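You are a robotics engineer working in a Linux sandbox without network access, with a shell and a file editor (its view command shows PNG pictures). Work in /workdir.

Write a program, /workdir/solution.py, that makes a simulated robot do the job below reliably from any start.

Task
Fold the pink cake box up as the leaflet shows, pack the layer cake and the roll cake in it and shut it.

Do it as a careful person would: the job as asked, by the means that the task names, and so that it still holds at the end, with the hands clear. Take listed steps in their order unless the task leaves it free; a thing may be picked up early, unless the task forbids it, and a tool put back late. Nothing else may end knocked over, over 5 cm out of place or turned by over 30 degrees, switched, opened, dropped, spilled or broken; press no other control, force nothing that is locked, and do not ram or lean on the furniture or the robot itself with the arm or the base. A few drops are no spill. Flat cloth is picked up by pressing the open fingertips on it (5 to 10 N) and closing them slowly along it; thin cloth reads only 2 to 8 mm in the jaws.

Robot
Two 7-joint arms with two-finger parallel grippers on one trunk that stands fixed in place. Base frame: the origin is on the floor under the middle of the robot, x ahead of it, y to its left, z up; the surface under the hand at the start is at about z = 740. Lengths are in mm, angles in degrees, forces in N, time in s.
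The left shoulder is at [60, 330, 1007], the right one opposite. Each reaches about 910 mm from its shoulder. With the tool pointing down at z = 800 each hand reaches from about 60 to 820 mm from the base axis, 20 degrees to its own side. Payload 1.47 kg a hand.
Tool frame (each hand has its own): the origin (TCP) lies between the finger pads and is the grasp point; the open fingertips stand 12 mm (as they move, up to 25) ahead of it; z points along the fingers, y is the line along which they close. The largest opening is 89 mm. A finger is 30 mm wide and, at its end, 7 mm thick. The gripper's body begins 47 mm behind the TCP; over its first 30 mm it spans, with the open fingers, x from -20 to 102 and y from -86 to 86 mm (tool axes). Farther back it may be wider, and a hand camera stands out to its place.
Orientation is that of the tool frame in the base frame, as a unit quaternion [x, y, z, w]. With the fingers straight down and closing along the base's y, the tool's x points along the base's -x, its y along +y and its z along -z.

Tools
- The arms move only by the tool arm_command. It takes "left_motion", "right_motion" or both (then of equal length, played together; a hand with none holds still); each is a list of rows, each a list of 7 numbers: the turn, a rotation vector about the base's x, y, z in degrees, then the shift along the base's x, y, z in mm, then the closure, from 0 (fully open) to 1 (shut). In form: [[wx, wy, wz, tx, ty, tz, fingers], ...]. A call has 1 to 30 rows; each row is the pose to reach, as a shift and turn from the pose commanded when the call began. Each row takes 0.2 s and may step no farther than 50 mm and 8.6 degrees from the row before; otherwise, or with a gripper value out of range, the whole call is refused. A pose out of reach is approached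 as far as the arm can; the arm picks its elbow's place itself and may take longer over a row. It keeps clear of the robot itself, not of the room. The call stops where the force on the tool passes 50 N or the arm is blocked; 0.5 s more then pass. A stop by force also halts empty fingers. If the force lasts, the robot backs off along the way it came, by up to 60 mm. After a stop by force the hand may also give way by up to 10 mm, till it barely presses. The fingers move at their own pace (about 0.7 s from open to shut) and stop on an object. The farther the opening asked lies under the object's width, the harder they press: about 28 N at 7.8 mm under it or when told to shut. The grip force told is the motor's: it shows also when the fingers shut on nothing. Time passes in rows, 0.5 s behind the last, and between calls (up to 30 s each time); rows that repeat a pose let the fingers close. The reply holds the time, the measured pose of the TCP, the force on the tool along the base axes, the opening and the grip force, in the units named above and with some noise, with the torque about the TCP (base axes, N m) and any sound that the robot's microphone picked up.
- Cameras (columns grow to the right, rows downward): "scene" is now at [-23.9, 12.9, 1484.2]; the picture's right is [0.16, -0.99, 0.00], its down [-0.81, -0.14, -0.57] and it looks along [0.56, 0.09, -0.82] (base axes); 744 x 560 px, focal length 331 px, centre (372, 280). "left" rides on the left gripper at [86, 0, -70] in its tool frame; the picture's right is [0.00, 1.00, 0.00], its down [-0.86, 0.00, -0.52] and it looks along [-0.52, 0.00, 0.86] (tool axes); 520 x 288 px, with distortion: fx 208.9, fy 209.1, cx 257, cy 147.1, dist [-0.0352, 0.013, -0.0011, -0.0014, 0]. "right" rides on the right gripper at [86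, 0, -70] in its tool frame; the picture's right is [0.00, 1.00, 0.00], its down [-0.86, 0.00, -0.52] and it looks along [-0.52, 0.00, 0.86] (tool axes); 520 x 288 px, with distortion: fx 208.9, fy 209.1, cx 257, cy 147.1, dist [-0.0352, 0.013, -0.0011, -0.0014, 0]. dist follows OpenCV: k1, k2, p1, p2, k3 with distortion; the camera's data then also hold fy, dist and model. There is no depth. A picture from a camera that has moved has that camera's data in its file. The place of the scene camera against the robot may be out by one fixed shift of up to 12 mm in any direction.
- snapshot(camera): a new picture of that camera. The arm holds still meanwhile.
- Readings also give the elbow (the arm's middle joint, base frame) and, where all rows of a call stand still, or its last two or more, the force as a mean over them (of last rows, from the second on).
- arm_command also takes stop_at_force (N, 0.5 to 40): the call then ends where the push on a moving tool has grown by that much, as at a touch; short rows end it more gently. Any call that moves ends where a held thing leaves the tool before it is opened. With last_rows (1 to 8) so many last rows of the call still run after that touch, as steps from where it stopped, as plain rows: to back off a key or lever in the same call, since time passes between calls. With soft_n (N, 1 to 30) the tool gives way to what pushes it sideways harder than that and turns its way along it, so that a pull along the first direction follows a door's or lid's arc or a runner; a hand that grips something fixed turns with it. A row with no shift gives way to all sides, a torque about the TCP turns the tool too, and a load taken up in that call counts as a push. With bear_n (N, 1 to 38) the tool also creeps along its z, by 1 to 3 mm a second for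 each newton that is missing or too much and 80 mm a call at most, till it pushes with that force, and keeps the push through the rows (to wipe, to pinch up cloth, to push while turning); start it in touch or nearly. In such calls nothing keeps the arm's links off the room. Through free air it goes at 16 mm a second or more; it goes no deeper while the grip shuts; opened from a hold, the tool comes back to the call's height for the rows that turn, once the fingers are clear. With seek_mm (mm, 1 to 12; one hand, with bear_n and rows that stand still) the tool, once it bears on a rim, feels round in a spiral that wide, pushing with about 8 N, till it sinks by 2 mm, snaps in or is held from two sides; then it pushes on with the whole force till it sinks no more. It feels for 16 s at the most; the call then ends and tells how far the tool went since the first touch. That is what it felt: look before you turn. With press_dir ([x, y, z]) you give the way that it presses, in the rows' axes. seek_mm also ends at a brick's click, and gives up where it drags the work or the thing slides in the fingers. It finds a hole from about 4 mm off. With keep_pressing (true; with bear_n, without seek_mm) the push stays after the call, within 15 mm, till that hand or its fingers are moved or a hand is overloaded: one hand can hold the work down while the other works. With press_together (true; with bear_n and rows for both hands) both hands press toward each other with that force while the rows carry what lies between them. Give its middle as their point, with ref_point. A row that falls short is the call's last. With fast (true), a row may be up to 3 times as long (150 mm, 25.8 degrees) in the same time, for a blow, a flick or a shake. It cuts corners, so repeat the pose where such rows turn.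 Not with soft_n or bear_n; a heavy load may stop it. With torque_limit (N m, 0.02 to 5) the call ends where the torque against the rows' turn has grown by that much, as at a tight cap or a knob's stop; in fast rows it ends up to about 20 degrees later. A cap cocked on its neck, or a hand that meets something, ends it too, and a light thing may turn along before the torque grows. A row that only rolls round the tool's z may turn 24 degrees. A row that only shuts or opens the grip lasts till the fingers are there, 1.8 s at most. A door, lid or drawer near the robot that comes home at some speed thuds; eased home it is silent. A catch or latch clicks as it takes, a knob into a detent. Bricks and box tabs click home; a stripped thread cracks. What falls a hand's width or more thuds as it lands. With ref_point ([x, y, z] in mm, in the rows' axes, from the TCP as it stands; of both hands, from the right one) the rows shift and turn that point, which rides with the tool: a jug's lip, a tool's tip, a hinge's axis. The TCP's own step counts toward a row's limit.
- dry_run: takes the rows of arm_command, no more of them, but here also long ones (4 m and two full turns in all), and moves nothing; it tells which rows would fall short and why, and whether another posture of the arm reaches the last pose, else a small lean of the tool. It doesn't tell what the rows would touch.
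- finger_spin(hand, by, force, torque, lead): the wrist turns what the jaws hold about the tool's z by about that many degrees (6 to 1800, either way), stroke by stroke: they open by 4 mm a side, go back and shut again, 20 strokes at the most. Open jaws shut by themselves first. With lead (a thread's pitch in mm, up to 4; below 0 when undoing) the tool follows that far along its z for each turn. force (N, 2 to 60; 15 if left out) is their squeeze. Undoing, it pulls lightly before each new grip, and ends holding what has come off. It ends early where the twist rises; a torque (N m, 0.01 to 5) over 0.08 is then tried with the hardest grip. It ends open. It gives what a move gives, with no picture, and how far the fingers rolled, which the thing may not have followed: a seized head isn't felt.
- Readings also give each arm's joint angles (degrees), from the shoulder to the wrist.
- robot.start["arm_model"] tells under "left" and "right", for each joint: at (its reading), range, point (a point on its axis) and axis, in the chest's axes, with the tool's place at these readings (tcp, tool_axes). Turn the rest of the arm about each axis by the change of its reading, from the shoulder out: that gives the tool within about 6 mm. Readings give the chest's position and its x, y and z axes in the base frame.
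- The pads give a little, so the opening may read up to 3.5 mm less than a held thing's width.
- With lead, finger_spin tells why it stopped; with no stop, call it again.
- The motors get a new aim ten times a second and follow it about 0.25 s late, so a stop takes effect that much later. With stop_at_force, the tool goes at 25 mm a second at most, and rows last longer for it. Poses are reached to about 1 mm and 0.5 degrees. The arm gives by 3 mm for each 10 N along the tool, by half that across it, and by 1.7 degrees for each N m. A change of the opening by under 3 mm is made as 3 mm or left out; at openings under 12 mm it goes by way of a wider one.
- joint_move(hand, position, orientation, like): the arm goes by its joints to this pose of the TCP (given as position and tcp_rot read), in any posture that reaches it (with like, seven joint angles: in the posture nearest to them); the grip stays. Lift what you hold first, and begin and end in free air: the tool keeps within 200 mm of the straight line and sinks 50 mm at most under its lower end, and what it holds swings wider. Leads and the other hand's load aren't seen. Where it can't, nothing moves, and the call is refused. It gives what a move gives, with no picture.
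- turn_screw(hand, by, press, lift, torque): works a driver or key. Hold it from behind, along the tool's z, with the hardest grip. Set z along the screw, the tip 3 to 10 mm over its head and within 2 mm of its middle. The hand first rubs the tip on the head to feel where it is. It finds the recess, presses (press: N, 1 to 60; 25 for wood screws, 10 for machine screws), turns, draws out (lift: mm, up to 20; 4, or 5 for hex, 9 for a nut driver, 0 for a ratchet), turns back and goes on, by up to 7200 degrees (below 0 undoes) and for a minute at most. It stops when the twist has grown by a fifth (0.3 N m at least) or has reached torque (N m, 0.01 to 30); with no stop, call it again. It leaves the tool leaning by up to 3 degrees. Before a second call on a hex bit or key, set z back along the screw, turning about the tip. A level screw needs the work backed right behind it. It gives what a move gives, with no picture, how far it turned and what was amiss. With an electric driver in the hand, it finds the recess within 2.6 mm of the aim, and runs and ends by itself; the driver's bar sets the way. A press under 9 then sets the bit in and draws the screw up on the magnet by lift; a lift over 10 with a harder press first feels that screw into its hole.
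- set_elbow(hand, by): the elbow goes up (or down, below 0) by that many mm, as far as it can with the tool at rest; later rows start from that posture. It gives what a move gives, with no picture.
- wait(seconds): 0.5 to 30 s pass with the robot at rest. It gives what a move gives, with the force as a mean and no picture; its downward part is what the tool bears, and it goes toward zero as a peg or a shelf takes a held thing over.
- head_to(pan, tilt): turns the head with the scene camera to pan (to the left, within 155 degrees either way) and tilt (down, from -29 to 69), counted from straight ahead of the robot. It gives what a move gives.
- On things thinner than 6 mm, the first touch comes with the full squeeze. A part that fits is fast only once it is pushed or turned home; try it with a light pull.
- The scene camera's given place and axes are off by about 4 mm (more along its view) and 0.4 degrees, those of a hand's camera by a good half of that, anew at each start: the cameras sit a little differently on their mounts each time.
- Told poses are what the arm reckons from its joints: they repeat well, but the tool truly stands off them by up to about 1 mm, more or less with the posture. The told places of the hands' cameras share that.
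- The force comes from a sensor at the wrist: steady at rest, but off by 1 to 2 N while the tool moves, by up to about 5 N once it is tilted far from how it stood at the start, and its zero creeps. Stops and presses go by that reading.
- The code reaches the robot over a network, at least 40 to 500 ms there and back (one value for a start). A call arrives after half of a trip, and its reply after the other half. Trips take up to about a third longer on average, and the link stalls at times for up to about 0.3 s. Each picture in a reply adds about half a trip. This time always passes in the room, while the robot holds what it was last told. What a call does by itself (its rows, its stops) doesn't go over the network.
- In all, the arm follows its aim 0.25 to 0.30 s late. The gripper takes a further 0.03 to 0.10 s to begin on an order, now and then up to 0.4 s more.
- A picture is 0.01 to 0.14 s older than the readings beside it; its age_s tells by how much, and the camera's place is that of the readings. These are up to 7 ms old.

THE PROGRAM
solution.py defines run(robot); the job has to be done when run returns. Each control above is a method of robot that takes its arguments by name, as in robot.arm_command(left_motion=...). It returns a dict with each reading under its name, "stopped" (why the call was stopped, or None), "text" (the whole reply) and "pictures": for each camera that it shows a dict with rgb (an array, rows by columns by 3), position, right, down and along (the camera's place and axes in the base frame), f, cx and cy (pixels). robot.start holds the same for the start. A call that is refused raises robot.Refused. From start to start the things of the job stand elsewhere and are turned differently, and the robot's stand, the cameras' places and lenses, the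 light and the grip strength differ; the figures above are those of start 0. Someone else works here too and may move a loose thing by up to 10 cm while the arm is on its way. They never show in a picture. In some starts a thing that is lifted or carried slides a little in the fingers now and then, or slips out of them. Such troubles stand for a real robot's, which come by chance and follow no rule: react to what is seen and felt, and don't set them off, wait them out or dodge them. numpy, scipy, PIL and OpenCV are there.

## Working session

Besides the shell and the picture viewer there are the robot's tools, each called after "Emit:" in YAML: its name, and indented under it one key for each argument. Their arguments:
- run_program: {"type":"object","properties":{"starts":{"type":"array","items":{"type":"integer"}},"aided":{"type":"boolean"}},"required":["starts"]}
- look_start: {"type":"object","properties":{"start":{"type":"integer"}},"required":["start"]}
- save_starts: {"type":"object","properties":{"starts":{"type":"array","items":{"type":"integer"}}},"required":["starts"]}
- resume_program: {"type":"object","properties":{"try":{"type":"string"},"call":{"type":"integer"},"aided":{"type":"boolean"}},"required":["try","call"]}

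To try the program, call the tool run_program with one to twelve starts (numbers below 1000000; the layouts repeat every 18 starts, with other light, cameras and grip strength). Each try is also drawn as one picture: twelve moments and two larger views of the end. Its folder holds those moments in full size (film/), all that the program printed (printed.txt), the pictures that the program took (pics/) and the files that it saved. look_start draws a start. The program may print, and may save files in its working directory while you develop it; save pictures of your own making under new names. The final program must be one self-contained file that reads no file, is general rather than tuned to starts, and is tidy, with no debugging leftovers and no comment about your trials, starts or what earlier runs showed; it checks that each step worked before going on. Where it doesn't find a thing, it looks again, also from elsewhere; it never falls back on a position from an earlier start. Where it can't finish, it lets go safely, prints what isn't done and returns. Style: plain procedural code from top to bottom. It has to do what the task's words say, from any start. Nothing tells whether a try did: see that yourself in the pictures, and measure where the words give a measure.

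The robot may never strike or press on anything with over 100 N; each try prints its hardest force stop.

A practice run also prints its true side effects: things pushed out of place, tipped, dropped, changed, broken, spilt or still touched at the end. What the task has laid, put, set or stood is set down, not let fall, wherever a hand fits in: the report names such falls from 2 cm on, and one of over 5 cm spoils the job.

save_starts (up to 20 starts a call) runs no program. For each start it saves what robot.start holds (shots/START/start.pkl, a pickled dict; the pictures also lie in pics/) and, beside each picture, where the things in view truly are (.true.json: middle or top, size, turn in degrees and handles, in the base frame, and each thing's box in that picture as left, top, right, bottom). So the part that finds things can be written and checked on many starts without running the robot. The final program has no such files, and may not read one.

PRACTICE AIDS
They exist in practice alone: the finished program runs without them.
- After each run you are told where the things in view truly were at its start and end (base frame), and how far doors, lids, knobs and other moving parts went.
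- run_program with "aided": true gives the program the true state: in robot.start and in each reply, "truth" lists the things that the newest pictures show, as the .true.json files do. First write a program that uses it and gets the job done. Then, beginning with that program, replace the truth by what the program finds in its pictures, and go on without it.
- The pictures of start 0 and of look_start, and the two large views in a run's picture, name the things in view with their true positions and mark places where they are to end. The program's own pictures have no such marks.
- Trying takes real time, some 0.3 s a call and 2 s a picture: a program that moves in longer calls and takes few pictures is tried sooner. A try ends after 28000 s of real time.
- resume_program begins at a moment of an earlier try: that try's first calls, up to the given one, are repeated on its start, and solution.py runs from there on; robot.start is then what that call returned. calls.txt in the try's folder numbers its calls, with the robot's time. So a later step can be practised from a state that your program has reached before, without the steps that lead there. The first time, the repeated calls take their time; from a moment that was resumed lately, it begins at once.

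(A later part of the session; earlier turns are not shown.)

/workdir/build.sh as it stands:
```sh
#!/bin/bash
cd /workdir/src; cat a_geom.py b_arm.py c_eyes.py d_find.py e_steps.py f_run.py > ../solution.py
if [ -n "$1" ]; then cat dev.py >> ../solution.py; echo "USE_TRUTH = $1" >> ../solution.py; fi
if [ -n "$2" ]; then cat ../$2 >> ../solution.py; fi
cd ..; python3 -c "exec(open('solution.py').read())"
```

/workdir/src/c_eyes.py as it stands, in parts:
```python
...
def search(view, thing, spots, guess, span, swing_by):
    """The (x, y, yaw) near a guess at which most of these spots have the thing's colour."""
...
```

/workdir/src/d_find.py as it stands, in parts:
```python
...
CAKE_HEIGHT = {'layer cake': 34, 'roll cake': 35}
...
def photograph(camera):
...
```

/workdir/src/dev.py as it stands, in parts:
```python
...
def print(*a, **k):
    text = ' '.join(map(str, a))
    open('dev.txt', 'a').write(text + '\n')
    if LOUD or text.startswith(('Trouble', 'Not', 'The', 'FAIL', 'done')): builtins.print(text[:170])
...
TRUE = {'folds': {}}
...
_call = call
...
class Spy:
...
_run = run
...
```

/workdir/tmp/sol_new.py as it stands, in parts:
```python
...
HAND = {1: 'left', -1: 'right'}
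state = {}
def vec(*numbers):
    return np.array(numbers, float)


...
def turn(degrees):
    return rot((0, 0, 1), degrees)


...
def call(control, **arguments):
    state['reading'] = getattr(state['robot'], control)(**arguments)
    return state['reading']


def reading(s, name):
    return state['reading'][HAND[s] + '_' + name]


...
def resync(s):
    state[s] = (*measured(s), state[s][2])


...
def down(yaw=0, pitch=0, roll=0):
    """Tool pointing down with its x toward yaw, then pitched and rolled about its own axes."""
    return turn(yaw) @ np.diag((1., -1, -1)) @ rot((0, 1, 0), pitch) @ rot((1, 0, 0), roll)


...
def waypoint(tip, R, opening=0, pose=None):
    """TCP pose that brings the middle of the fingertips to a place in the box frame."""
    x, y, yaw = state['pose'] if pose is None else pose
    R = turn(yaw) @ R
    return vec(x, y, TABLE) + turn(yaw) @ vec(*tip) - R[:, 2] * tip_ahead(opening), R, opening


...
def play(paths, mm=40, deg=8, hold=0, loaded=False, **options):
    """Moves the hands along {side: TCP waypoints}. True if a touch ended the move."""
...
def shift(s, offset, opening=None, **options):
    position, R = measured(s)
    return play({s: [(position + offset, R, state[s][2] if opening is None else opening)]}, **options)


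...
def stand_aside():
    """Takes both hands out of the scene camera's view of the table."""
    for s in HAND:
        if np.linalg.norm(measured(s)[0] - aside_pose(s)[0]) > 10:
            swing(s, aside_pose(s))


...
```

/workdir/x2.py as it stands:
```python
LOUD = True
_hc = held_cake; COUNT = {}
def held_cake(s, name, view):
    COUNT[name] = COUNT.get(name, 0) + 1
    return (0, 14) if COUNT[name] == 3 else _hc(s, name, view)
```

Emit:
run_program:
  starts: [217]
  aided: true

```text
start 217: the program ran to its end; ended at 116 s after 95 calls; force stops 0; side effects: none; picture: runs/158_start217/film.png
truly, at the start (base frame, mm): pink cake box middle [550.0, -13.0, 741.0], turned -92.0 degrees; layer cake middle [731.0, 365.0, 769.0], turned -19.0 degrees; pink cake box inside top [554.0, -13.0, 742.0], turned -92.0 degrees; roll cake middle [679.0, -310.0, 769.0], turned -159.0 degrees; pink cake box right front ear middle [454.0, -131.0, 741.0], turned to -0.0 degrees (shut 90.0, open 0.0); pink cake box right inner wall middle [542.0, -200.0, 741.0], turned to 0.0 degrees (shut 90.0, open 0.0); pink cake box right wall top middle [544.0, -169.0, 741.0], turned to 0.0 degrees (shut 90.0, open 0.0); pink cake box right outer wall middle [545.0, -138.0, 741.0], turned to 0.0 degrees (shut 90.0, open 0.0); pink cake box front wall middle [458.0, -9.0, 741.0], turned to 0.0 degrees (shut 90.0, open 0.0); pink cake box right back ear middle [636.0, -138.0, 741.0], turned to 0.0 degrees (shut 90.0, open 0.0); red work board middle [679.0, -310.0, 746.0], turned -159.0 degrees
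truly, at the end (base frame, mm): 
truly, parts that move: pink cake box right front ear turns from 90 (shut) to 0 (open) degrees: -0 at the start, -0 to -0 on the way, -0 at the end; pink cake box right inner wall turns from 90 (shut) to 0 (open) degrees: 0 at the start, 0 to 0 on the way, 0 at the end; pink cake box right wall top turns from 90 (shut) to 0 (open) degrees: 0 at the start, 0 to 0 on the way, 0 at the end; pink cake box right outer wall turns from 90 (shut) to 0 (open) degrees: 0 at the start, 0 to 0 on the way, 0 at the end; pink cake box front wall turns from 90 (shut) to 0 (open) degrees: 0 at the start, 0 to 0 on the way, 0 at the end; pink cake box right back ear turns from 90 (shut) to 0 (open) degrees: 0 at the start, 0 to 0 on the way, 0 at the end; pink cake box left front ear turns from 90 (shut) to 0 (open) degrees: -0 at the start, -0 to -0 on the way, -0 at the end; pink cake box left inner wall turns from 90 (shut) to 0 (open) degrees: 0 at the start, 0 to 0 on the way, 0 at the end
44.1-0.6>44.1 44.1-1.0>44.1 44.1-1.4>44.1 44.1-1.6>44.1 44.1-2.0>40.9 44.1-2.4>40.9 44.1-2.8>40.9 44.1-3.4>40.9 44.1+0.6>44.1 44.1+1.0>44.1 44.1+1.4>44.1 44.1+1.6>44.1 44.1+2.0>46.7 44.1+2.8>46.7 
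[32, 47] 46.7 t1.6 46.7 46.7 46.7
[32, 47, 47, 47, 47] 46.7 t1.5 46.4 46.4 46.4
[32, 32, 47] 46.4 t1.2 46.4 46.4 46.4
[32, 46.5, 35, 35] 46.4 t2.0 34.5 34.5 34.5
[32, 32, 35, 35] 46.4 t1.5 34.5 34.5 34.5
[32, 32, 32, 33, 33] 46.4 t1.6 31.6 31.6 31.6
[32, 32, 33, 33] 46.4 t1.4 31.6 31.6 31.6
[32, 33, 33, 33] 46.4 t1.4 33.1 33.1 33.1
steps 47.3 47.3 47.3 47.3 47.3 The box is folded, packed and shut.
```

```bash
cd /workdir
cat > xh0.py <<'E'
import os
def lay_out(): call('head_to', pan=0, tilt=57); stand_aside()
def fold_box(): pass
def run(robot):
    _run(Spy(robot))
    stand_aside(); call('head_to', pan=150, tilt=-20); photograph('scene'); photograph('left'); photograph('right')
def cake_true(name):
    t = state['reading']['truth']; t = t.get('things', t) if isinstance(t, dict) else t
    return next(x for x in t if x['name'] == name)
def rows(s, R, **k):
    """rows: (opening, along tool x, up)"""
    x = state[s][1][:, 0]
    r = _call('arm_command', **{HAND[s] + '_motion': [[0, 0, 0, x[0] * a, x[1] * a, z, 1 - o / 89] for o, a, z in R]}, **k)
    return 'S' + re.search(r'row (\d+)', r['stopped']).group(1) if r['stopped'] else ''
def settle(s, n=3):
    F = np.mean([_call('wait', seconds=0.5)[HAND[s] + '_gripper_force'] for _ in range(n)])
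    return reading(s, 'gripper_width'), F
def series(s, name, depth, ways, rounds):
    rng = np.random.default_rng(int.from_bytes(os.urandom(4), 'little')); w0, out = 42, []
    photograph('scene'); T = TRUE[name]
    play({s: [waypoint(vec(*T[:2], 110), down(s * ((s * T[3] + 135) % 180 - 135)), 64, (0, 0, 0))]}, hold=2); photograph(HAND[s])
    for k in np.concatenate([rng.permutation(list(ways)) for _ in range(rounds)]):
        call('wait', seconds=0.5); c = cake_true(name); yaw = s * ((s * c['yaw'] + 135) % 180 - 135)
        p, R, _ = waypoint(vec(*c['centre'][:2], 12 + CAKE_HEIGHT[name] - depth), down(yaw), 40, (0, 0, 0))
        play({s: [(p, R, 54)]}, hold=1, mm=20); play({s: [(p, R, w0 + 5)]}, hold=2)
        text, asked = ways[k](s, w0); w, F = settle(s); resync(s)
        S = rows(s, [(asked, 0, z) for z in (5, 10, 15, 15, 15, 15)]).lower(); w2, F2 = settle(s, 2)
        up = cake_true(name)['centre'][2] - c['centre'][2]
        resync(s); play({s: [(p, R, asked)]}, mm=6); rows(s, [(54, 0, 0)]); resync(s); state[s] = (*state[s][:2], 54)
        pulse = min(F, F2) < 0.3 * (w0 - w) + 0.3
        out.append('%s%s%s%.1f/%.1f%s%s' % ('[' * int(pulse), k, text, w - asked, F2, S + '!' * int(up < 11), ']' * int(pulse)))
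        if pulse: w0 -= 4
        elif F < 0.55 * (w0 - w) - 0.3: w0 -= 1
        if w0 < 27: break
    builtins.print(name[0], w0, ' '.join(out))
    shift(s, vec(0, 0, 80), 56)
def pack_and_shut():
    for s, name, depth in ((1, 'layer cake', 28), (-1, 'roll cake', 24)): series(s, name, depth, WAYS, ROUNDS)
E
cat xh0.py - > tmp/x2.py <<'E'
def timed(under):
    def way(s, w0):
        S = rows(s, [(w0 - 9, 3.4, 0), (w0 - 9, 0, 0), (w0 - 6.6, 0, 0), (w0 - 6.6, 0, 0)]); w, F = settle(s, 2)
        asked = w - under
        S += rows(s, [(asked, 0, 0)] * 4)
        return '%s(%.1f %.1f)' % (S, w - w0, F), asked
    return way
WAYS, ROUNDS = dict(a=timed(0.4), b=timed(1.1)), 7
E
./build.sh False tmp/x2.py
```

```text
(no output)
```

Emit:
run_program:
  starts: [6,11,217]
  aided: true

```text
start 6: the program ran to its end; ended at 347 s after 227 calls; force stops 0; side effects: layer cake broken; roll cake broken; picture: runs/159_start6/film.png
truly, at the start (base frame, mm): pink cake box middle [547.0, 90.0, 741.0], turned -106.0 degrees; layer cake middle [638.0, 435.0, 769.0], turned -50.0 degrees; pink cake box inside top [550.0, 88.0, 742.0], turned -106.0 degrees; roll cake middle [618.0, -220.0, 769.0], turned -93.0 degrees; pink cake box right inner wall middle [495.0, -90.0, 741.0], turned to 0.0 degrees (shut 90.0, open 0.0); pink cake box right wall top middle [503.0, -61.0, 741.0], turned to 0.0 degrees (shut 90.0, open 0.0); pink cake box left front ear middle [493.0, 232.0, 741.0], turned to -0.0 degrees (shut 90.0, open 0.0); pink cake box right outer wall middle [512.0, -31.0, 741.0], turned to 0.0 degrees (shut 90.0, open 0.0); pink cake box right front ear middle [425.0, -2.0, 741.0], turned to -0.0 degrees (shut 90.0, open 0.0);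 pink cake box left inner wall middle [598.0, 269.0, 741.0], turned to 0.0 degrees (shut 90.0, open 0.0); pink cake box left wall top middle [590.0, 240.0, 741.0], turned to 0.0 degrees (shut 90.0, open 0.0); pink cake box left outer wall middle [581.0, 210.0, 741.0], turned to 0.0 degrees (shut 90.0, open 0.0); red work board middle [618.0, -220.0, 746.0], turned -93.0 degrees; pink cake box right back ear middle [600.0, -53.0, 741.0], turned to 0.0 degrees (shut 90.0, open 0.0); black work board middle [638.0, 435.0, 746.0], turned -50.0 degrees; pink cake box front wall middle [458.0, 115.0, 741.0], turned to 0.0 degrees (shut 90.0, open 0.0)
truly, at the end (base frame, mm): 
truly, parts that move: pink cake box right inner wall turns from 90 (shut) to 0 (open) degrees: 0 at the start, 0 to 0 on the way, 0 at the end; pink cake box right wall top turns from 90 (shut) to 0 (open) degrees: 0 at the start, 0 to 0 on the way, 0 at the end; pink cake box left front ear turns from 90 (shut) to 0 (open) degrees: -0 at the start, -0 to -0 on the way, -0 at the end; pink cake box right outer wall turns from 90 (shut) to 0 (open) degrees: 0 at the start, 0 to 0 on the way, 0 at the end; pink cake box right front ear turns from 90 (shut) to 0 (open) degrees: -0 at the start, -0 to -0 on the way, -0 at the end; pink cake box left inner wall turns from 90 (shut) to 0 (open) degrees: 0 at the start, 0 to 0 on the way, 0 at the end; pink cake box left wall top turns from 90 (shut) to 0 (open) degrees: 0 at the start, 0 to 0 on the way, 0 at the end; pink cake box left outer wall turns from 90 (shut) to 0 (open) degrees: 0 at the start, 0 to 0 on the way, 0 at the end
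l 24 a(-6.6 5.4)-0.3/5.3 [b(-6.3 1.0)0.8/2.7!] b(-6.7 6.0)1.1/5.6 [a(-6.0 1.2)0.4/1.1!] [bS4(-6.5 1.9)0.8/2.0!] a(-5.9 2.2)0.4/2.3 a(-6.9 6.0)0.4/6.1 bS4(-5.9 2.8)0.4/2.7 a(-7.3 5.8)0.4/5.8 [b(-5.9 1.8)1.1/1.9!]
r 26 [a(-6.0 1.1)0.4/1.0] [bS4(-6.4 1.8)0.8/0.9] [bS4(-6.1 1.1)0.4/1.4] [a(-5.9 2.3)0.4/2.0]
The box is folded, packed and shut.

start 11: the program ran to its end; ended at 376 s after 302 calls; force stops 0; side effects: layer cake broken; roll cake broken; picture: runs/159_start11/film.png
truly, at the start (base frame, mm): pink cake box middle [448.0, -61.0, 741.0], turned -58.0 degrees; layer cake middle [550.0, 293.0, 769.0], turned 99.0 degrees; pink cake box inside top [451.0, -59.0, 742.0], turned -58.0 degrees; roll cake middle [561.0, -373.0, 769.0], turned 14.0 degrees; pink cake box left back ear middle [461.0, 91.0, 741.0], turned to 0.0 degrees (shut 90.0, open 0.0); pink cake box left lid wing middle [548.0, 131.0, 741.0], turned to 0.0 degrees (shut 90.0, open 0.0); pink cake box left outer wall middle [382.0, 45.0, 741.0], turned to 0.0 degrees (shut 90.0, open 0.0); pink cake box right front ear middle [435.0, -212.0, 741.0], turned to -0.0 degrees (shut 90.0, open 0.0); pink cake box left wall top middle [365.0, 72.0, 741.0], turned to 0.0 degrees (shut 90.0, open 0.0); pink cake box back wall middle [526.0, -12.0, 741.0], turned to -0.0 degrees (shut 90.0, open 0.0); pink cake box left inner wall middle [349.0, 98.0, 741.0], turned to 0.0 degrees (shut 90.0, open 0.0); pink cake box lid middle [604.0, 37.0, 741.0], turned to 0.0 degrees (shut 90.0, open 0.0); pink cake box right inner wall middle [547.0, -219.0, 741.0], turned to 0.0 degrees (shut 90.0, open 0.0); pink cake box right wall top middle [530.0, -193.0, 741.0], turned to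 0.0 degrees (shut 90.0, open 0.0); pink cake box right outer wall middle [514.0, -167.0, 741.0], turned to 0.0 degrees (shut 90.0, open 0.0); red work board middle [561.0, -373.0, 746.0], turned 14.0 degrees
truly, at the end (base frame, mm): pink cake box middle [448.0, -61.0, 741.0], turned -58.0 degrees; pink cake box right front ear middle [435.0, -212.0, 741.0], turned to -0.0 degrees (shut 90.0, open 0.0); pink cake box front wall middle [369.0, -109.0, 741.0], turned to 0.0 degrees (shut 90.0, open 0.0); pink cake box left inner wall middle [349.0, 98.0, 741.0], turned to 0.0 degrees (shut 90.0, open 0.0)
truly, parts that move: pink cake box left back ear turns from 90 (shut) to 0 (open) degrees: 0 at the start, 0 to 0 on the way, 0 at the end; pink cake box left lid wing turns from 90 (shut) to 0 (open) degrees: 0 at the start, 0 to 0 on the way, 0 at the end; pink cake box left outer wall turns from 90 (shut) to 0 (open) degrees: 0 at the start, 0 to 0 on the way, 0 at the end; pink cake box right front ear turns from 90 (shut) to 0 (open) degrees: -0 at the start, -0 to -0 on the way, -0 at the end; pink cake box left wall top turns from 90 (shut) to 0 (open) degrees: 0 at the start, 0 to 0 on the way, 0 at the end; pink cake box back wall turns from 90 (shut) to 0 (open) degrees: -0 at the start, -0 to -0 on the way, -0 at the end; pink cake box left inner wall turns from 90 (shut) to 0 (open) degrees: 0 at the start, 0 to 0 on the way, 0 at the end; pink cake box lid turns from 90 (shut) to 0 (open) degrees: 0 at the start, 0 to 0 on the way, 0 at the end
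l 26 [a(-6.1 1.0)0.4/1.3!] [b(-6.8 1.9)1.1/2.0!] [b(-6.3 1.6)1.1/1.8!] a(-5.4 6.7)-0.0/3.2 [a(-5.8 2.7)0.0/1.9]
r 29 b(-7.3 4.8)1.1/5.2 [a(-6.5 1.6)0.4/1.4] [a(-6.4 2.2)0.4/1.7] b(-5.9 4.1)1.1/3.8 b(-6.3 3.1)1.1/3.2 a(-5.7 2.2)0.4/2.4 b(-5.5 2.1)1.1/2.2 a(-6.4 4.5)0.4/3.7 a(-5.6 2.7)0.4/2.5 b(-5.4 2.8)1.1/2.8 a(-5.8 3.4)0.4/2.9 b(-6.4 3.8)1.1/3.4 a(-6.4 4.3)0.4/3.5 bS4(-6.0 2.8)0.7/2.6
The box is folded, packed and shut.

start 217: the program ran to its end; ended at 542 s after 437 calls; force stops 0; side effects: layer cake broken; roll cake broken; picture: runs/159_start217/film.png
truly, at the start (base frame, mm): pink cake box middle [550.0, -13.0, 741.0], turned -92.0 degrees; layer cake middle [731.0, 365.0, 769.0], turned -19.0 degrees; pink cake box inside top [554.0, -13.0, 742.0], turned -92.0 degrees; roll cake middle [679.0, -310.0, 769.0], turned -159.0 degrees; pink cake box right front ear middle [454.0, -131.0, 741.0], turned to -0.0 degrees (shut 90.0, open 0.0); pink cake box right inner wall middle [542.0, -200.0, 741.0], turned to 0.0 degrees (shut 90.0, open 0.0); pink cake box right wall top middle [544.0, -169.0, 741.0], turned to 0.0 degrees (shut 90.0, open 0.0); pink cake box right outer wall middle [545.0, -138.0, 741.0], turned to 0.0 degrees (shut 90.0, open 0.0); pink cake box front wall middle [458.0, -9.0, 741.0], turned to 0.0 degrees (shut 90.0, open 0.0); pink cake box right back ear middle [636.0, -138.0, 741.0], turned to 0.0 degrees (shut 90.0, open 0.0); red work board middle [679.0, -310.0, 746.0], turned -159.0 degrees
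truly, at the end (base frame, mm): 
truly, parts that move: pink cake box right front ear turns from 90 (shut) to 0 (open) degrees: -0 at the start, -0 to -0 on the way, -0 at the end; pink cake box right inner wall turns from 90 (shut) to 0 (open) degrees: 0 at the start, 0 to 0 on the way, 0 at the end; pink cake box right wall top turns from 90 (shut) to 0 (open) degrees: 0 at the start, 0 to 0 on the way, 0 at the end; pink cake box right outer wall turns from 90 (shut) to 0 (open) degrees: 0 at the start, 0 to 0 on the way, 0 at the end; pink cake box front wall turns from 90 (shut) to 0 (open) degrees: 0 at the start, 0 to 0 on the way, 0 at the end; pink cake box right back ear turns from 90 (shut) to 0 (open) degrees: 0 at the start, 0 to 0 on the way, 0 at the end; pink cake box left front ear turns from 90 (shut) to 0 (open) degrees: -0 at the start, -0 to -0 on the way, -0 at the end; pink cake box left inner wall turns from 90 (shut) to 0 (open) degrees: 0 at the start, 0 to 0 on the way, 0 at the end
l 29 [a(-6.3 1.4)0.4/1.5] b(-6.7 3.2)1.1/3.1 [a(-6.3 2.4)0.4/1.4] b(-4.9 5.5)1.4/4.4 b(-4.9 5.2)1.1/5.2 a(-4.9 5.7)1.0/2.4 b(-6.3 2.6)1.1/2.7 a(-6.5 3.1)0.4/3.1 a(-5.9 2.6)0.4/2.1 b(-6.1 3.0)1.1/2.8 b(-6.1 3.2)1.1/2.8 a(-5.8 2.1)0.4/2.3 b(-5.6 2.5)1.1/2.5 a(-5.8 4.2)0.4/4.2
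r 29 [a(-6.0 1.5)0.4/1.4] [b(-6.4 2.5)1.1/2.0] b(-4.4 5.2)1.1/4.6 a(-4.7 6.3)1.0/2.5 b(-5.6 2.8)1.1/2.7 a(-4.1 5.2)-1.4/2.5 b(-5.7 2.4)1.1/2.1 a(-5.6 2.7)0.4/3.2 a(-4.9 3.6)1.0/2.8 b(-5.5 4.0)1.1/2.6 a(-5.5 2.2)0.4/2.4 b(-5.6 2.6)0.8/3.2 a(-5.6 2.8)0.4/2.5 b(-5.5 3.3)1.1/3.5
The box is folded, packed and shut.
```

```bash
cd /workdir
python3 - <<'E'
s=open('/workdir/xh0.py').read()
a=s.index("        pulse = min(F, F2)"); b=s.index("    builtins.print(name[0]")
s=s[:a]+"""        out.append('%s%s%.1f/%.1f%s' % (k, text, w - asked, F2, S + '!' * int(up < 11)))
        bad = bad + 1 if up < 11 or F2 < 1.0 else 0
        if bad == 2: break
"""+s[b:]
s=s.replace("w0, out = 42, []","w0, out, bad = 42, [], 0").replace("series(s, name, depth, WAYS, ROUNDS)","series(s, name, depth, WAYS[s], ROUNDS)")
s+='''def timed_rows(s, openings):
    """The other hand's motion paces the rows."""
    t = state['reading']['time_s']; n = len(openings)
    r = _call('arm_command', **{HAND[s] + '_motion': [[0, 0, 0, 0, 0, 0, 1 - o / 89] for o in openings],
                                HAND[-s] + '_motion': [[0, 0, 0, 0, 0, 6 * ((n - i + 1) % 2), 1] for i in range(n)]})
    return 'S' * bool(r['stopped']) + 't%.1f:' % (r['time_s'] - t)
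'''
open('/workdir/xh0.py','w').write(s)
E
cat xh0.py - > tmp/x2.py <<'E'
def X(s, w0): return timed_rows(s, [30, 30, 34, 34]), 34
def Y(s, w0): return timed_rows(s, [31, 31, 35, 35]), 35
WAYS, ROUNDS = {1: dict(X=X), -1: dict(Y=Y)}, 12
E
./build.sh False tmp/x2.py
```

```text
(no output)
```

Emit:
run_program:
  starts: [6,217,357]
  aided: true

```text
start 6: the program ran to its end; ended at 210 s after 137 calls; force stops 0; side effects: layer cake broken; roll cake broken; picture: runs/160_start6/film.png
truly, at the start (base frame, mm): pink cake box middle [547.0, 90.0, 741.0], turned -106.0 degrees; layer cake middle [638.0, 435.0, 769.0], turned -50.0 degrees; pink cake box inside top [550.0, 88.0, 742.0], turned -106.0 degrees; roll cake middle [618.0, -220.0, 769.0], turned -93.0 degrees; pink cake box right inner wall middle [495.0, -90.0, 741.0], turned to 0.0 degrees (shut 90.0, open 0.0); pink cake box right wall top middle [503.0, -61.0, 741.0], turned to 0.0 degrees (shut 90.0, open 0.0); pink cake box left front ear middle [493.0, 232.0, 741.0], turned to -0.0 degrees (shut 90.0, open 0.0); pink cake box right outer wall middle [512.0, -31.0, 741.0], turned to 0.0 degrees (shut 90.0, open 0.0); pink cake box right front ear middle [425.0, -2.0, 741.0], turned to -0.0 degrees (shut 90.0, open 0.0); pink cake box left inner wall middle [598.0, 269.0, 741.0], turned to 0.0 degrees (shut 90.0, open 0.0); pink cake box left wall top middle [590.0, 240.0, 741.0], turned to 0.0 degrees (shut 90.0, open 0.0); pink cake box left outer wall middle [581.0, 210.0, 741.0], turned to 0.0 degrees (shut 90.0, open 0.0); red work board middle [618.0, -220.0, 746.0], turned -93.0 degrees; pink cake box right back ear middle [600.0, -53.0, 741.0], turned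 to 0.0 degrees (shut 90.0, open 0.0); black work board middle [638.0, 435.0, 746.0], turned -50.0 degrees; pink cake box front wall middle [458.0, 115.0, 741.0], turned to 0.0 degrees (shut 90.0, open 0.0)
truly, at the end (base frame, mm): 
truly, parts that move: pink cake box right inner wall turns from 90 (shut) to 0 (open) degrees: 0 at the start, 0 to 0 on the way, 0 at the end; pink cake box right wall top turns from 90 (shut) to 0 (open) degrees: 0 at the start, 0 to 0 on the way, 0 at the end; pink cake box left front ear turns from 90 (shut) to 0 (open) degrees: -0 at the start, -0 to -0 on the way, -0 at the end; pink cake box right outer wall turns from 90 (shut) to 0 (open) degrees: 0 at the start, 0 to 0 on the way, 0 at the end; pink cake box right front ear turns from 90 (shut) to 0 (open) degrees: -0 at the start, -0 to -0 on the way, -0 at the end; pink cake box left inner wall turns from 90 (shut) to 0 (open) degrees: 0 at the start, 0 to 0 on the way, 0 at the end; pink cake box left wall top turns from 90 (shut) to 0 (open) degrees: 0 at the start, 0 to 0 on the way, 0 at the end; pink cake box left outer wall turns from 90 (shut) to 0 (open) degrees: 0 at the start, 0 to 0 on the way, 0 at the end
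l 42 Xt2.2:0.3/1.8! Xt1.7:-2.7/3.9 Xt2.2:0.3/1.5! Xt2.2:0.7/2.3!
r 42 Yt1.7:0.4/3.5 Yt1.6:-1.3/5.8 Yt1.7:-1.3/5.5 Yt1.7:-0.3/3.8 Yt2.2:0.4/0.1! Yt1.7:0.4/0.0!
The box is folded, packed and shut.

start 217: the program ran to its end; ended at 294 s after 233 calls; force stops 0; side effects: layer cake broken; roll cake broken; picture: runs/160_start217/film.png
truly, at the start (base frame, mm): pink cake box middle [550.0, -13.0, 741.0], turned -92.0 degrees; layer cake middle [731.0, 365.0, 769.0], turned -19.0 degrees; pink cake box inside top [554.0, -13.0, 742.0], turned -92.0 degrees; roll cake middle [679.0, -310.0, 769.0], turned -159.0 degrees; pink cake box right front ear middle [454.0, -131.0, 741.0], turned to -0.0 degrees (shut 90.0, open 0.0); pink cake box right inner wall middle [542.0, -200.0, 741.0], turned to 0.0 degrees (shut 90.0, open 0.0); pink cake box right wall top middle [544.0, -169.0, 741.0], turned to 0.0 degrees (shut 90.0, open 0.0); pink cake box right outer wall middle [545.0, -138.0, 741.0], turned to 0.0 degrees (shut 90.0, open 0.0); pink cake box front wall middle [458.0, -9.0, 741.0], turned to 0.0 degrees (shut 90.0, open 0.0); pink cake box right back ear middle [636.0, -138.0, 741.0], turned to 0.0 degrees (shut 90.0, open 0.0); red work board middle [679.0, -310.0, 746.0], turned -159.0 degrees
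truly, at the end (base frame, mm): 
truly, parts that move: pink cake box right front ear turns from 90 (shut) to 0 (open) degrees: -0 at the start, -0 to -0 on the way, -0 at the end; pink cake box right inner wall turns from 90 (shut) to 0 (open) degrees: 0 at the start, 0 to 0 on the way, 0 at the end; pink cake box right wall top turns from 90 (shut) to 0 (open) degrees: 0 at the start, 0 to 0 on the way, 0 at the end; pink cake box right outer wall turns from 90 (shut) to 0 (open) degrees: 0 at the start, 0 to 0 on the way, 0 at the end; pink cake box front wall turns from 90 (shut) to 0 (open) degrees: 0 at the start, 0 to 0 on the way, 0 at the end; pink cake box right back ear turns from 90 (shut) to 0 (open) degrees: 0 at the start, 0 to 0 on the way, 0 at the end; pink cake box left front ear turns from 90 (shut) to 0 (open) degrees: -0 at the start, -0 to -0 on the way, -0 at the end; pink cake box left inner wall turns from 90 (shut) to 0 (open) degrees: 0 at the start, 0 to 0 on the way, 0 at the end
l 42 Xt1.4:1.1/3.9 Xt2.8:-0.4/2.6 Xt1.4:-2.1/5.2 Xt1.9:-0.4/1.8 Xt2.0:0.5/0.8! Xt1.9:-0.1/0.8!
r 42 Yt1.9:0.7/2.6 Yt1.4:-1.9/4.8 Yt1.4:-1.4/4.4 Yt1.9:0.1/1.2 Yt2.0:0.1/1.2 Yt1.4:-2.2/3.3 Yt1.4:-2.2/3.8 Yt2.0:0.7/1.0 Yt2.0:0.1/1.1 Yt2.0:0.7/1.1 Yt1.4:-2.5/3.5 Yt2.2:0.7/1.4
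The box is folded, packed and shut.

start 357: the program ran to its end; ended at 393 s after 306 calls; force stops 0; side effects: roll cake broken; picture: runs/160_start357/film.png
truly, at the start (base frame, mm): pink cake box middle [395.0, -30.0, 741.0], turned -79.0 degrees; layer cake middle [528.0, 333.0, 769.0], turned 39.0 degrees; pink cake box inside top [399.0, -29.0, 742.0], turned -79.0 degrees; roll cake middle [599.0, -320.0, 769.0], turned 43.0 degrees; pink cake box right outer wall middle [420.0, -152.0, 741.0], turned to 0.0 degrees (shut 90.0, open 0.0); pink cake box right wall top middle [426.0, -183.0, 741.0], turned to 0.0 degrees (shut 90.0, open 0.0); pink cake box left back ear middle [460.0, 108.0, 741.0], turned to 0.0 degrees (shut 90.0, open 0.0); black work board middle [528.0, 333.0, 746.0], turned 39.0 degrees; pink cake box right inner wall middle [432.0, -213.0, 741.0], turned to 0.0 degrees (shut 90.0, open 0.0); pink cake box left lid wing middle [556.0, 114.0, 741.0], turned to 0.0 degrees (shut 90.0, open 0.0); pink cake box right back ear middle [508.0, -131.0, 741.0], turned to 0.0 degrees (shut 90.0, open 0.0); pink cake box left inner wall middle [358.0, 154.0, 741.0], turned to 0.0 degrees (shut 90.0, open 0.0); pink cake box right front ear middle [330.0, -167.0, 741.0], turned to -0.0 degrees (shut 90.0, open 0.0); pink cake box left wall top middle [364.0, 123.0, 741.0], turned to 0.0 degrees (shut 90.0, open 0.0); pink cake box left outer wall middle [370.0, 93.0, 741.0], turned to 0.0 degrees (shut 90.0, open 0.0); pink cake box back wall middle [486.0, -11.0, 741.0], turned to -0.0 degrees (shut 90.0, open 0.0)
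truly, at the end (base frame, mm): pink cake box middle [395.0, -30.0, 741.0], turned -79.0 degrees; pink cake box right inner wall middle [432.0, -213.0, 741.0], turned to 0.0 degrees (shut 90.0, open 0.0); pink cake box right front ear middle [330.0, -167.0, 741.0], turned to -0.0 degrees (shut 90.0, open 0.0); pink cake box right wall top middle [426.0, -183.0, 741.0], turned to 0.0 degrees (shut 90.0, open 0.0); pink cake box left inner wall middle [358.0, 154.0, 741.0], turned to 0.0 degrees (shut 90.0, open 0.0); pink cake box right outer wall middle [420.0, -152.0, 741.0], turned to 0.0 degrees (shut 90.0, open 0.0); pink cake box left wall top middle [364.0, 123.0, 741.0], turned to 0.0 degrees (shut 90.0, open 0.0); pink cake box left outer wall middle [370.0, 93.0, 741.0], turned to 0.0 degrees (shut 90.0, open 0.0)
truly, parts that move: pink cake box right outer wall turns from 90 (shut) to 0 (open) degrees: 0 at the start, 0 to 0 on the way, 0 at the end; pink cake box right wall top turns from 90 (shut) to 0 (open) degrees: 0 at the start, 0 to 0 on the way, 0 at the end; pink cake box left back ear turns from 90 (shut) to 0 (open) degrees: 0 at the start, 0 to 0 on the way, 0 at the end; pink cake box right inner wall turns from 90 (shut) to 0 (open) degrees: 0 at the start, 0 to 0 on the way, 0 at the end; pink cake box left lid wing turns from 90 (shut) to 0 (open) degrees: 0 at the start, 0 to 0 on the way, 0 at the end; pink cake box right back ear turns from 90 (shut) to 0 (open) degrees: 0 at the start, 0 to 0 on the way, 0 at the end; pink cake box left inner wall turns from 90 (shut) to 0 (open) degrees: 0 at the start, 0 to 0 on the way, 0 at the end; pink cake box right front ear turns from 90 (shut) to 0 (open) degrees: -0 at the start, -0 to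 -0 on the way, -0 at the end
l 42 Xt1.5:-1.1/6.7 Xt1.4:-1.1/6.1 Xt1.5:-1.5/6.9 Xt1.5:0.4/3.2 Xt2.1:0.4/3.6 Xt1.5:-1.5/6.5 Xt1.5:-1.1/6.1 Xt1.5:-0.5/4.2 Xt1.5:0.1/3.9 Xt1.4:0.1/3.7 Xt1.4:-1.5/4.3! Xt1.5:-1.5/7.1
r 42 Yt1.5:0.3/4.2 Yt1.5:0.6/4.3 Yt1.5:-0.9/6.5 Yt1.5:-1.5/7.1 Yt1.4:-0.9/6.2 Yt1.5:-1.5/7.4 Yt2.0:0.6/1.1 Yt1.5:-2.5/4.6 Yt1.5:-2.1/3.7 Yt2.0:0.6/1.2 Yt1.9:0.6/1.1 Yt2.0:0.3/1.1
The box is folded, packed and shut.
```

```bash
cd /workdir
for r in 094 128; do d=$(ls -d runs/${r}_* | head -1); echo "#### $r"; awk '/^USE_TRUTH/{n++} n>=1' $d/solution.py | tail -n +3 | cut -c1-220 | head -24; for d in runs/${r}_*; do echo "== $d"; grep -v "The box is\|^done" $d/printed.txt | cut -c1-330; done; done
```

```text
#### 094
def fold_box(): pass
def raw(s, rows, **k):
    r = _call('arm_command', **{HAND[s] + '_motion': [[0, 0, 0, 0, 0, z, 1 - o / 89] for o, z in rows]}, **k)
    return 'S%s ' % re.search(r'row (\d+)', r['stopped']).group(1) if r['stopped'] else ''
def at_cake(s, name, depth):
    photograph('scene'); T = TRUE[name].copy()
    def goal(above, along=0):
        yaw = s * ((s * T[3] + 135) % 180 - 135)
        return waypoint(vec(*T[:2], 12 + CAKE_HEIGHT[name] + above) + turn(yaw) @ vec(along, 0, 0), down(yaw), 40, (0, 0, 0))[:2]
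    play({s: [(*goal(60), 64)]}, hold=2)
    return goal
def wf(s): return '%.1f/%.1f' % (reading(s, 'gripper_width'), reading(s, 'gripper_force'))
def rawv(s, rows):
    r = _call('arm_command', **{HAND[s] + '_motion': [[0, 0, 0, 0, 0, z, 1 - o / 89] for o, z in rows]})
    return 'S' + re.search(r'row (\d+)', r['stopped']).group(1) if r['stopped'] else ''
def trial_series(s, name, depth, ways, rounds, adapt=True):
    rng = np.random.default_rng(int(abs(state['reading']['right_position'][0] * 10))); goal = at_cake(s, name, depth); w0 = 42.0; out = []
    for n in range(rounds):
      for k, way in ways.items():
        call('wait', seconds=0.5); t = state['reading']['truth']; t = t.get('things', t) if isinstance(t, dict) else t
        c = next(x for x in t if x['name'] == name); yaw = s * ((s * c['yaw'] + 135) % 180 - 135)
        P = vec(*c['centre'][:2], 12 + CAKE_HEIGHT[name] - depth) + turn(yaw) @ vec(0, rng.uniform(-1.5, 1.5), 0)
        p, R, _ = waypoint(P, down(yaw + rng.uniform(-1.5, 1.5)), 40, (0, 0, 0))
        play({s: [(p, R, 50)]}, hold=2, mm=25)
== runs/094_start11
== runs/094_start4
== runs/094_start6
#### 128
print = builtins.print
def pack_and_shut():
  for s, name, depth, w in ((1, 'layer cake', 27, 28.6), (-1, 'roll cake', 23, 27.6)):
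    goal = at_cake(s, name, depth); out = []
    p, R = goal(-depth); play({s: [(p, R, 64)]}, hold=2, mm=25)
    for n in range(12):
        rawv(s, [(50, 0)])
        t0 = state['reading']['time_s']
        S = rawv(s, [(w, 0)]); dt = state['reading']['time_s'] - t0
        call('wait', seconds=1.5 if n else 25); F = np.mean([call('wait', seconds=0.5)[HAND[s] + '_gripper_force'] for _ in range(2)])
        out.append('%s%.1fs:%.1f/%.1f' % (S, dt, reading(s, 'gripper_width') - w, F))
        if F < 4.5: break
    print(name[:5], ' '.join(out))
    rawv(s, [(56, 0)]); resync(s); shift(s, vec(0, 0, 80), 56)
  stand_aside(); call('head_to', pan=150, tilt=-20); photograph('scene'); photograph('left'); photograph('right')
== runs/128_start11
layer 2.0s:1.0/7.1 1.8s:1.4/6.5 1.1s:1.4/7.0 1.4s:-0.1/2.2
roll  1.6s:2.0/9.2 1.7s:2.0/9.2 1.6s:2.0/9.4 1.5s:2.0/9.2 1.6s:2.0/9.2 1.6s:2.0/9.1 1.9s:2.0/9.1 1.7s:2.0/9.4 1.7s:2.0/9.2 1.6s:2.0/9.1 1.6s:2.0/8.8 1.7s:2.0/9.6
== runs/128_start12
layer 1.1s:1.4/7.2 1.1s:0.4/1.6
roll  1.7s:1.4/9.9 1.7s:2.1/9.0 1.9s:2.1/9.0 1.8s:2.1/8.3 1.7s:2.1/9.0 1.7s:2.1/9.0 1.9s:2.1/8.5 1.9s:2.1/9.3 1.7s:2.1/9.1 1.6s:2.1/9.1 1.7s:2.1/9.0 2.1s:1.4/9.0
== runs/128_start4
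layer 1.4s:1.3/7.3 1.4s:1.3/6.5 1.6s:1.3/6.8 2.0s:1.7/5.9 1.5s:1.7/6.0 2.0s:1.3/6.5 1.3s:1.3/6.7 1.2s:1.3/6.0 S12.7s:0.0/2.8
roll  1.3s:2.3/8.0 1.3s:2.0/9.1 2.1s:2.3/7.9 2.0s:2.0/8.4 2.0s:2.3/7.5 2.0s:2.0/8.5 1.3s:2.0/9.2 2.0s:2.3/7.8 1.8s:2.0/8.5 2.1s:2.3/7.5 2.0s:2.0/8.7 2.1s:2.3/7.3
== runs/128_start6
layer 1.2s:0.3/1.6
roll  1.8s:1.6/6.7 2.0s:1.6/7.1 2.2s:1.3/6.7 1.5s:1.3/7.2 S12.5s:0.3/2.0
```

```bash
cd /workdir
sed -i 's/bad = bad + 1 if up < 11 or F2 < 1.0 else 0/bad = bad + 1 if up < 11 or F2 < 2.5 else 0/' xh0.py
cat xh0.py - > tmp/x2.py <<'E'
def P(s, w0): return timed_rows(s, [43, 41, 39, 37, 35, 33, 33, 33]), 33
def Q(s, w0): return timed_rows(s, [43, 42, 41, 40, 39, 38, 37, 36, 35, 34, 33, 33, 33]), 33
WAYS, ROUNDS = {1: dict(P=P), -1: dict(Q=Q)}, 12
E
./build.sh False tmp/x2.py
```

```text
(no output)
```

Emit:
run_program:
  starts: [6,217,11]
  aided: true

```text
start 6: the program ran to its end; ended at 282 s after 174 calls; force stops 0; side effects: layer cake broken; roll cake broken; picture: runs/161_start6/film.png
truly, at the start (base frame, mm): pink cake box middle [547.0, 90.0, 741.0], turned -106.0 degrees; layer cake middle [638.0, 435.0, 769.0], turned -50.0 degrees; pink cake box inside top [550.0, 88.0, 742.0], turned -106.0 degrees; roll cake middle [618.0, -220.0, 769.0], turned -93.0 degrees; pink cake box right inner wall middle [495.0, -90.0, 741.0], turned to 0.0 degrees (shut 90.0, open 0.0); pink cake box right wall top middle [503.0, -61.0, 741.0], turned to 0.0 degrees (shut 90.0, open 0.0); pink cake box left front ear middle [493.0, 232.0, 741.0], turned to -0.0 degrees (shut 90.0, open 0.0); pink cake box right outer wall middle [512.0, -31.0, 741.0], turned to 0.0 degrees (shut 90.0, open 0.0); pink cake box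 right front ear middle [425.0, -2.0, 741.0], turned to -0.0 degrees (shut 90.0, open 0.0); pink cake box left inner wall middle [598.0, 269.0, 741.0], turned to 0.0 degrees (shut 90.0, open 0.0); pink cake box left wall top middle [590.0, 240.0, 741.0], turned to 0.0 degrees (shut 90.0, open 0.0); pink cake box left outer wall middle [581.0, 210.0, 741.0], turned to 0.0 degrees (shut 90.0, open 0.0); red work board middle [618.0, -220.0, 746.0], turned -93.0 degrees; pink cake box right back ear middle [600.0, -53.0, 741.0], turned to 0.0 degrees (shut 90.0, open 0.0); black work board middle [638.0, 435.0, 746.0], turned -50.0 degrees; pink cake box front wall middle [458.0, 115.0, 741.0], turned to 0.0 degrees (shut 90.0, open 0.0)
truly, at the end (base frame, mm): 
truly, parts that move: pink cake box right inner wall turns from 90 (shut) to 0 (open) degrees: 0 at the start, 0 to 0 on the way, 0 at the end; pink cake box right wall top turns from 90 (shut) to 0 (open) degrees: 0 at the start, 0 to 0 on the way, 0 at the end; pink cake box left front ear turns from 90 (shut) to 0 (open) degrees: -0 at the start, -0 to -0 on the way, -0 at the end; pink cake box right outer wall turns from 90 (shut) to 0 (open) degrees: 0 at the start, 0 to 0 on the way, 0 at the end; pink cake box right front ear turns from 90 (shut) to 0 (open) degrees: -0 at the start, -0 to -0 on the way, -0 at the end; pink cake box left inner wall turns from 90 (shut) to 0 (open) degrees: 0 at the start, 0 to 0 on the way, 0 at the end; pink cake box left wall top turns from 90 (shut) to 0 (open) degrees: 0 at the start, 0 to 0 on the way, 0 at the end; pink cake box left outer wall turns from 90 (shut) to 0 (open) degrees: 0 at the start, 0 to 0 on the way, 0 at the end
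l 42 Pt3.0:1.0/4.8 Pt3.0:1.0/4.4 Pt2.5:1.0/4.3 PSt2.7:0.7/0.6! Pt2.5:-0.7/1.1!
r 42 Qt4.0:1.0/5.6 Qt3.5:1.0/5.3 Qt4.0:1.3/4.0 Qt3.4:1.0/4.9 Qt3.5:0.7/1.8 Qt3.5:0.3/2.5 QSt3.7:0.7/0.6 Qt3.5:-0.4/0.9
The box is folded, packed and shut.

start 217: the program ran to its end; ended at 377 s after 281 calls; force stops 0; side effects: layer cake broken; picture: runs/161_start217/film.png
truly, at the start (base frame, mm): pink cake box middle [550.0, -13.0, 741.0], turned -92.0 degrees; layer cake middle [731.0, 365.0, 769.0], turned -19.0 degrees; pink cake box inside top [554.0, -13.0, 742.0], turned -92.0 degrees; roll cake middle [679.0, -310.0, 769.0], turned -159.0 degrees; pink cake box right front ear middle [454.0, -131.0, 741.0], turned to -0.0 degrees (shut 90.0, open 0.0); pink cake box right inner wall middle [542.0, -200.0, 741.0], turned to 0.0 degrees (shut 90.0, open 0.0); pink cake box right wall top middle [544.0, -169.0, 741.0], turned to 0.0 degrees (shut 90.0, open 0.0); pink cake box right outer wall middle [545.0, -138.0, 741.0], turned to 0.0 degrees (shut 90.0, open 0.0); pink cake box front wall middle [458.0, -9.0, 741.0], turned to 0.0 degrees (shut 90.0, open 0.0); pink cake box right back ear middle [636.0, -138.0, 741.0], turned to 0.0 degrees (shut 90.0, open 0.0); red work board middle [679.0, -310.0, 746.0], turned -159.0 degrees
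truly, at the end (base frame, mm): 
truly, parts that move: pink cake box right front ear turns from 90 (shut) to 0 (open) degrees: -0 at the start, -0 to -0 on the way, -0 at the end; pink cake box right inner wall turns from 90 (shut) to 0 (open) degrees: 0 at the start, 0 to 0 on the way, 0 at the end; pink cake box right wall top turns from 90 (shut) to 0 (open) degrees: 0 at the start, 0 to 0 on the way, 0 at the end; pink cake box right outer wall turns from 90 (shut) to 0 (open) degrees: 0 at the start, 0 to 0 on the way, 0 at the end; pink cake box front wall turns from 90 (shut) to 0 (open) degrees: 0 at the start, 0 to 0 on the way, 0 at the end; pink cake box right back ear turns from 90 (shut) to 0 (open) degrees: 0 at the start, 0 to 0 on the way, 0 at the end; pink cake box left front ear turns from 90 (shut) to 0 (open) degrees: -0 at the start, -0 to -0 on the way, -0 at the end; pink cake box left inner wall turns from 90 (shut) to 0 (open) degrees: 0 at the start, 0 to 0 on the way, 0 at the end
l 42 Pt2.2:1.5/5.4 Pt2.8:1.5/5.0 Pt2.7:1.5/5.2 Pt2.2:1.5/5.0 Pt2.3:1.8/4.5 Pt2.8:0.9/5.0 PSt3.0:0.9/2.0 Pt2.3:-0.5/3.2 Pt2.2:0.6/1.6 PSt2.2:0.9/1.5!
r 42 Qt3.7:1.5/5.7 Qt3.2:1.8/5.2 Qt3.2:1.5/5.4 Qt3.4:1.5/5.2 Qt3.8:1.8/5.1 Qt3.4:1.5/5.7 Qt3.2:1.5/5.6 Qt3.9:1.8/5.3 Qt3.2:1.5/5.3 Qt3.5:1.5/5.8 Qt3.9:1.8/5.2 Qt3.8:1.8/5.1
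The box is folded, packed and shut.

start 11: the program ran to its end; ended at 273 s after 210 calls; force stops 0; side effects: layer cake broken; roll cake broken; picture: runs/161_start11/film.png
truly, at the start (base frame, mm): pink cake box middle [448.0, -61.0, 741.0], turned -58.0 degrees; layer cake middle [550.0, 293.0, 769.0], turned 99.0 degrees; pink cake box inside top [451.0, -59.0, 742.0], turned -58.0 degrees; roll cake middle [561.0, -373.0, 769.0], turned 14.0 degrees; pink cake box left back ear middle [461.0, 91.0, 741.0], turned to 0.0 degrees (shut 90.0, open 0.0); pink cake box left lid wing middle [548.0, 131.0, 741.0], turned to 0.0 degrees (shut 90.0, open 0.0); pink cake box left outer wall middle [382.0, 45.0, 741.0], turned to 0.0 degrees (shut 90.0, open 0.0); pink cake box right front ear middle [435.0, -212.0, 741.0], turned to -0.0 degrees (shut 90.0, open 0.0); pink cake box left wall top middle [365.0, 72.0, 741.0], turned to 0.0 degrees (shut 90.0, open 0.0); pink cake box back wall middle [526.0, -12.0, 741.0], turned to -0.0 degrees (shut 90.0, open 0.0); pink cake box left inner wall middle [349.0, 98.0, 741.0], turned to 0.0 degrees (shut 90.0, open 0.0); pink cake box lid middle [604.0, 37.0, 741.0], turned to 0.0 degrees (shut 90.0, open 0.0); pink cake box right inner wall middle [547.0, -219.0, 741.0], turned to 0.0 degrees (shut 90.0, open 0.0); pink cake box right wall top middle [530.0, -193.0, 741.0], turned to 0.0 degrees (shut 90.0, open 0.0); pink cake box right outer wall middle [514.0, -167.0, 741.0], turned to 0.0 degrees (shut 90.0, open 0.0); red work board middle [561.0, -373.0, 746.0], turned 14.0 degrees
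truly, at the end (base frame, mm): pink cake box middle [448.0, -61.0, 741.0], turned -58.0 degrees; pink cake box right front ear middle [435.0, -212.0, 741.0], turned to -0.0 degrees (shut 90.0, open 0.0); pink cake box front wall middle [369.0, -109.0, 741.0], turned to 0.0 degrees (shut 90.0, open 0.0); pink cake box left inner wall middle [349.0, 98.0, 741.0], turned to 0.0 degrees (shut 90.0, open 0.0)
truly, parts that move: pink cake box left back ear turns from 90 (shut) to 0 (open) degrees: 0 at the start, 0 to 0 on the way, 0 at the end; pink cake box left lid wing turns from 90 (shut) to 0 (open) degrees: 0 at the start, 0 to 0 on the way, 0 at the end; pink cake box left outer wall turns from 90 (shut) to 0 (open) degrees: 0 at the start, 0 to 0 on the way, 0 at the end; pink cake box right front ear turns from 90 (shut) to 0 (open) degrees: -0 at the start, -0 to -0 on the way, -0 at the end; pink cake box left wall top turns from 90 (shut) to 0 (open) degrees: 0 at the start, 0 to 0 on the way, 0 at the end; pink cake box back wall turns from 90 (shut) to 0 (open) degrees: -0 at the start, -0 to -0 on the way, -0 at the end; pink cake box left inner wall turns from 90 (shut) to 0 (open) degrees: 0 at the start, 0 to 0 on the way, 0 at the end; pink cake box lid turns from 90 (shut) to 0 (open) degrees: 0 at the start, 0 to 0 on the way, 0 at the end
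l 42 Pt2.2:1.3/5.6 Pt2.2:1.3/5.0 Pt2.2:0.9/5.2 Pt2.2:1.3/4.8 Pt2.2:0.9/5.2 Pt2.2:0.9/5.1 Pt2.2:0.9/5.0 Pt2.2:0.9/5.1 Pt2.2:0.9/5.8 Pt2.7:0.5/2.1s1! Pt2.2:-0.6/3.1 PSt2.3:0.1/0.8!
r 42 Qt4.1:1.3/5.8 Qt3.2:1.3/6.3 QSt3.8:0.5/2.2 QSt3.0:0.5/2.2
The box is folded, packed and shut.
```

```bash
cd /workdir
python3 - <<'E'
s=open('/workdir/xh0.py').read()
a=s.index("def series("); b=s.index("def timed_rows")
s=s[:a]+'''def series(s, name, depth, ways, rounds):
    rng = np.random.default_rng(int.from_bytes(os.urandom(4), 'little')); w0, out, level, tune = 42, [], 5.3, 0
    photograph('scene'); T = TRUE[name]
    play({s: [waypoint(vec(*T[:2], 110), down(s * ((s * T[3] + 135) % 180 - 135)), 64, (0, 0, 0))]}, hold=2); photograph(HAND[s])
    for k in np.concatenate([rng.permutation(list(ways)) for _ in range(rounds)]):
        call('wait', seconds=0.5); c = cake_true(name); yaw = s * ((s * c['yaw'] + 135) % 180 - 135)
        p, R, _ = waypoint(vec(*c['centre'][:2], 12 + CAKE_HEIGHT[name] - depth) + turn(yaw) @ vec(0, rng.uniform(-1, 1), 0), down(yaw + rng.uniform(-1, 1)), 40, (0, 0, 0))
        play({s: [(p, R, 54)]}, hold=1, mm=20); play({s: [(p, R, w0 + 6)]}, hold=2)
        if tune: k = TUNE
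        ways[k](s, w0); w, F = settle(s, 2); w, F = settle(s, 3); resync(s); resync(-s)
        rows(s, [(54, 0, 0)]); resync(s); state[s] = (*state[s][:2], 54)
        pulse = F < level - 2.0
        open('trials.txt', 'a').write('%s %s %d %d %.1f %.1f %d\\n' % (name[0], k, w0, tune, w - w0, F, pulse))
        if tune and not (tune > 1 and F < 2.6):
            step = round((5.2 - F) / 0.6); w0 -= step; level = F + 0.55 * step; tune = 0
        elif tune: w0 -= 4; tune += 1
        elif pulse: w0 -= 4; tune = 1
        else: level += 0.3 * (F - level)
        if w0 < 26: break
    shift(s, vec(0, 0, 80), 56)
def pack_and_shut():
    for s, name, depth in ((1, 'layer cake', 28), (-1, 'roll cake', 24)): series(s, name, depth, WAYS, ROUNDS)
def ramp(*depths): return lambda s, w0: timed_rows(s, [w0 - d for d in depths] + [w0 - depths[-1]] * 2)
'''+s[b:]
open('/workdir/xi0.py','w').write(s)
E
cat > tmp/tally.py <<'E'
import sys,glob,collections
N=collections.defaultdict(lambda:[0,0,0,0]); per=collections.defaultdict(lambda:[0,0])
for r in sys.argv[1:]:
    for d in sorted(glob.glob(f'/workdir/runs/{r}_*')):
        try: L=[l.split() for l in open(d+'/trials.txt')]
        except FileNotFoundError: continue
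        for c,k,w0,tune,w,F,p in L:
            if tune=='0':
                i=0 if w0=='42' else 2; N[k][i]+=int(p); N[k][i+1]+=1; q=per[d.split('_start')[1]+c]; q[0]+=int(p); q[1]+=1
for k in sorted(N): a=N[k]; print(k,'fresh %d/%d dented %d/%d all %.0f%%'%(*a,100*(a[0]+a[2])/(a[1]+a[3])))
print(' '.join('%s:%d/%d'%(k,*v) for k,v in per.items()))
E
cat xi0.py - > tmp/x2.py <<'E'
WAYS = dict(P=ramp(-1, 1, 3, 5, 7, 9), Q=ramp(*range(-1, 10)), R=ramp(0, 3, 6, 9), U=ramp(-1, 0, 1, 2, 9), V=ramp(5, 6, 7, 8, 9))
ROUNDS, TUNE = 8, 'Q'
E
./build.sh False tmp/x2.py
```

```text
(no output)
```

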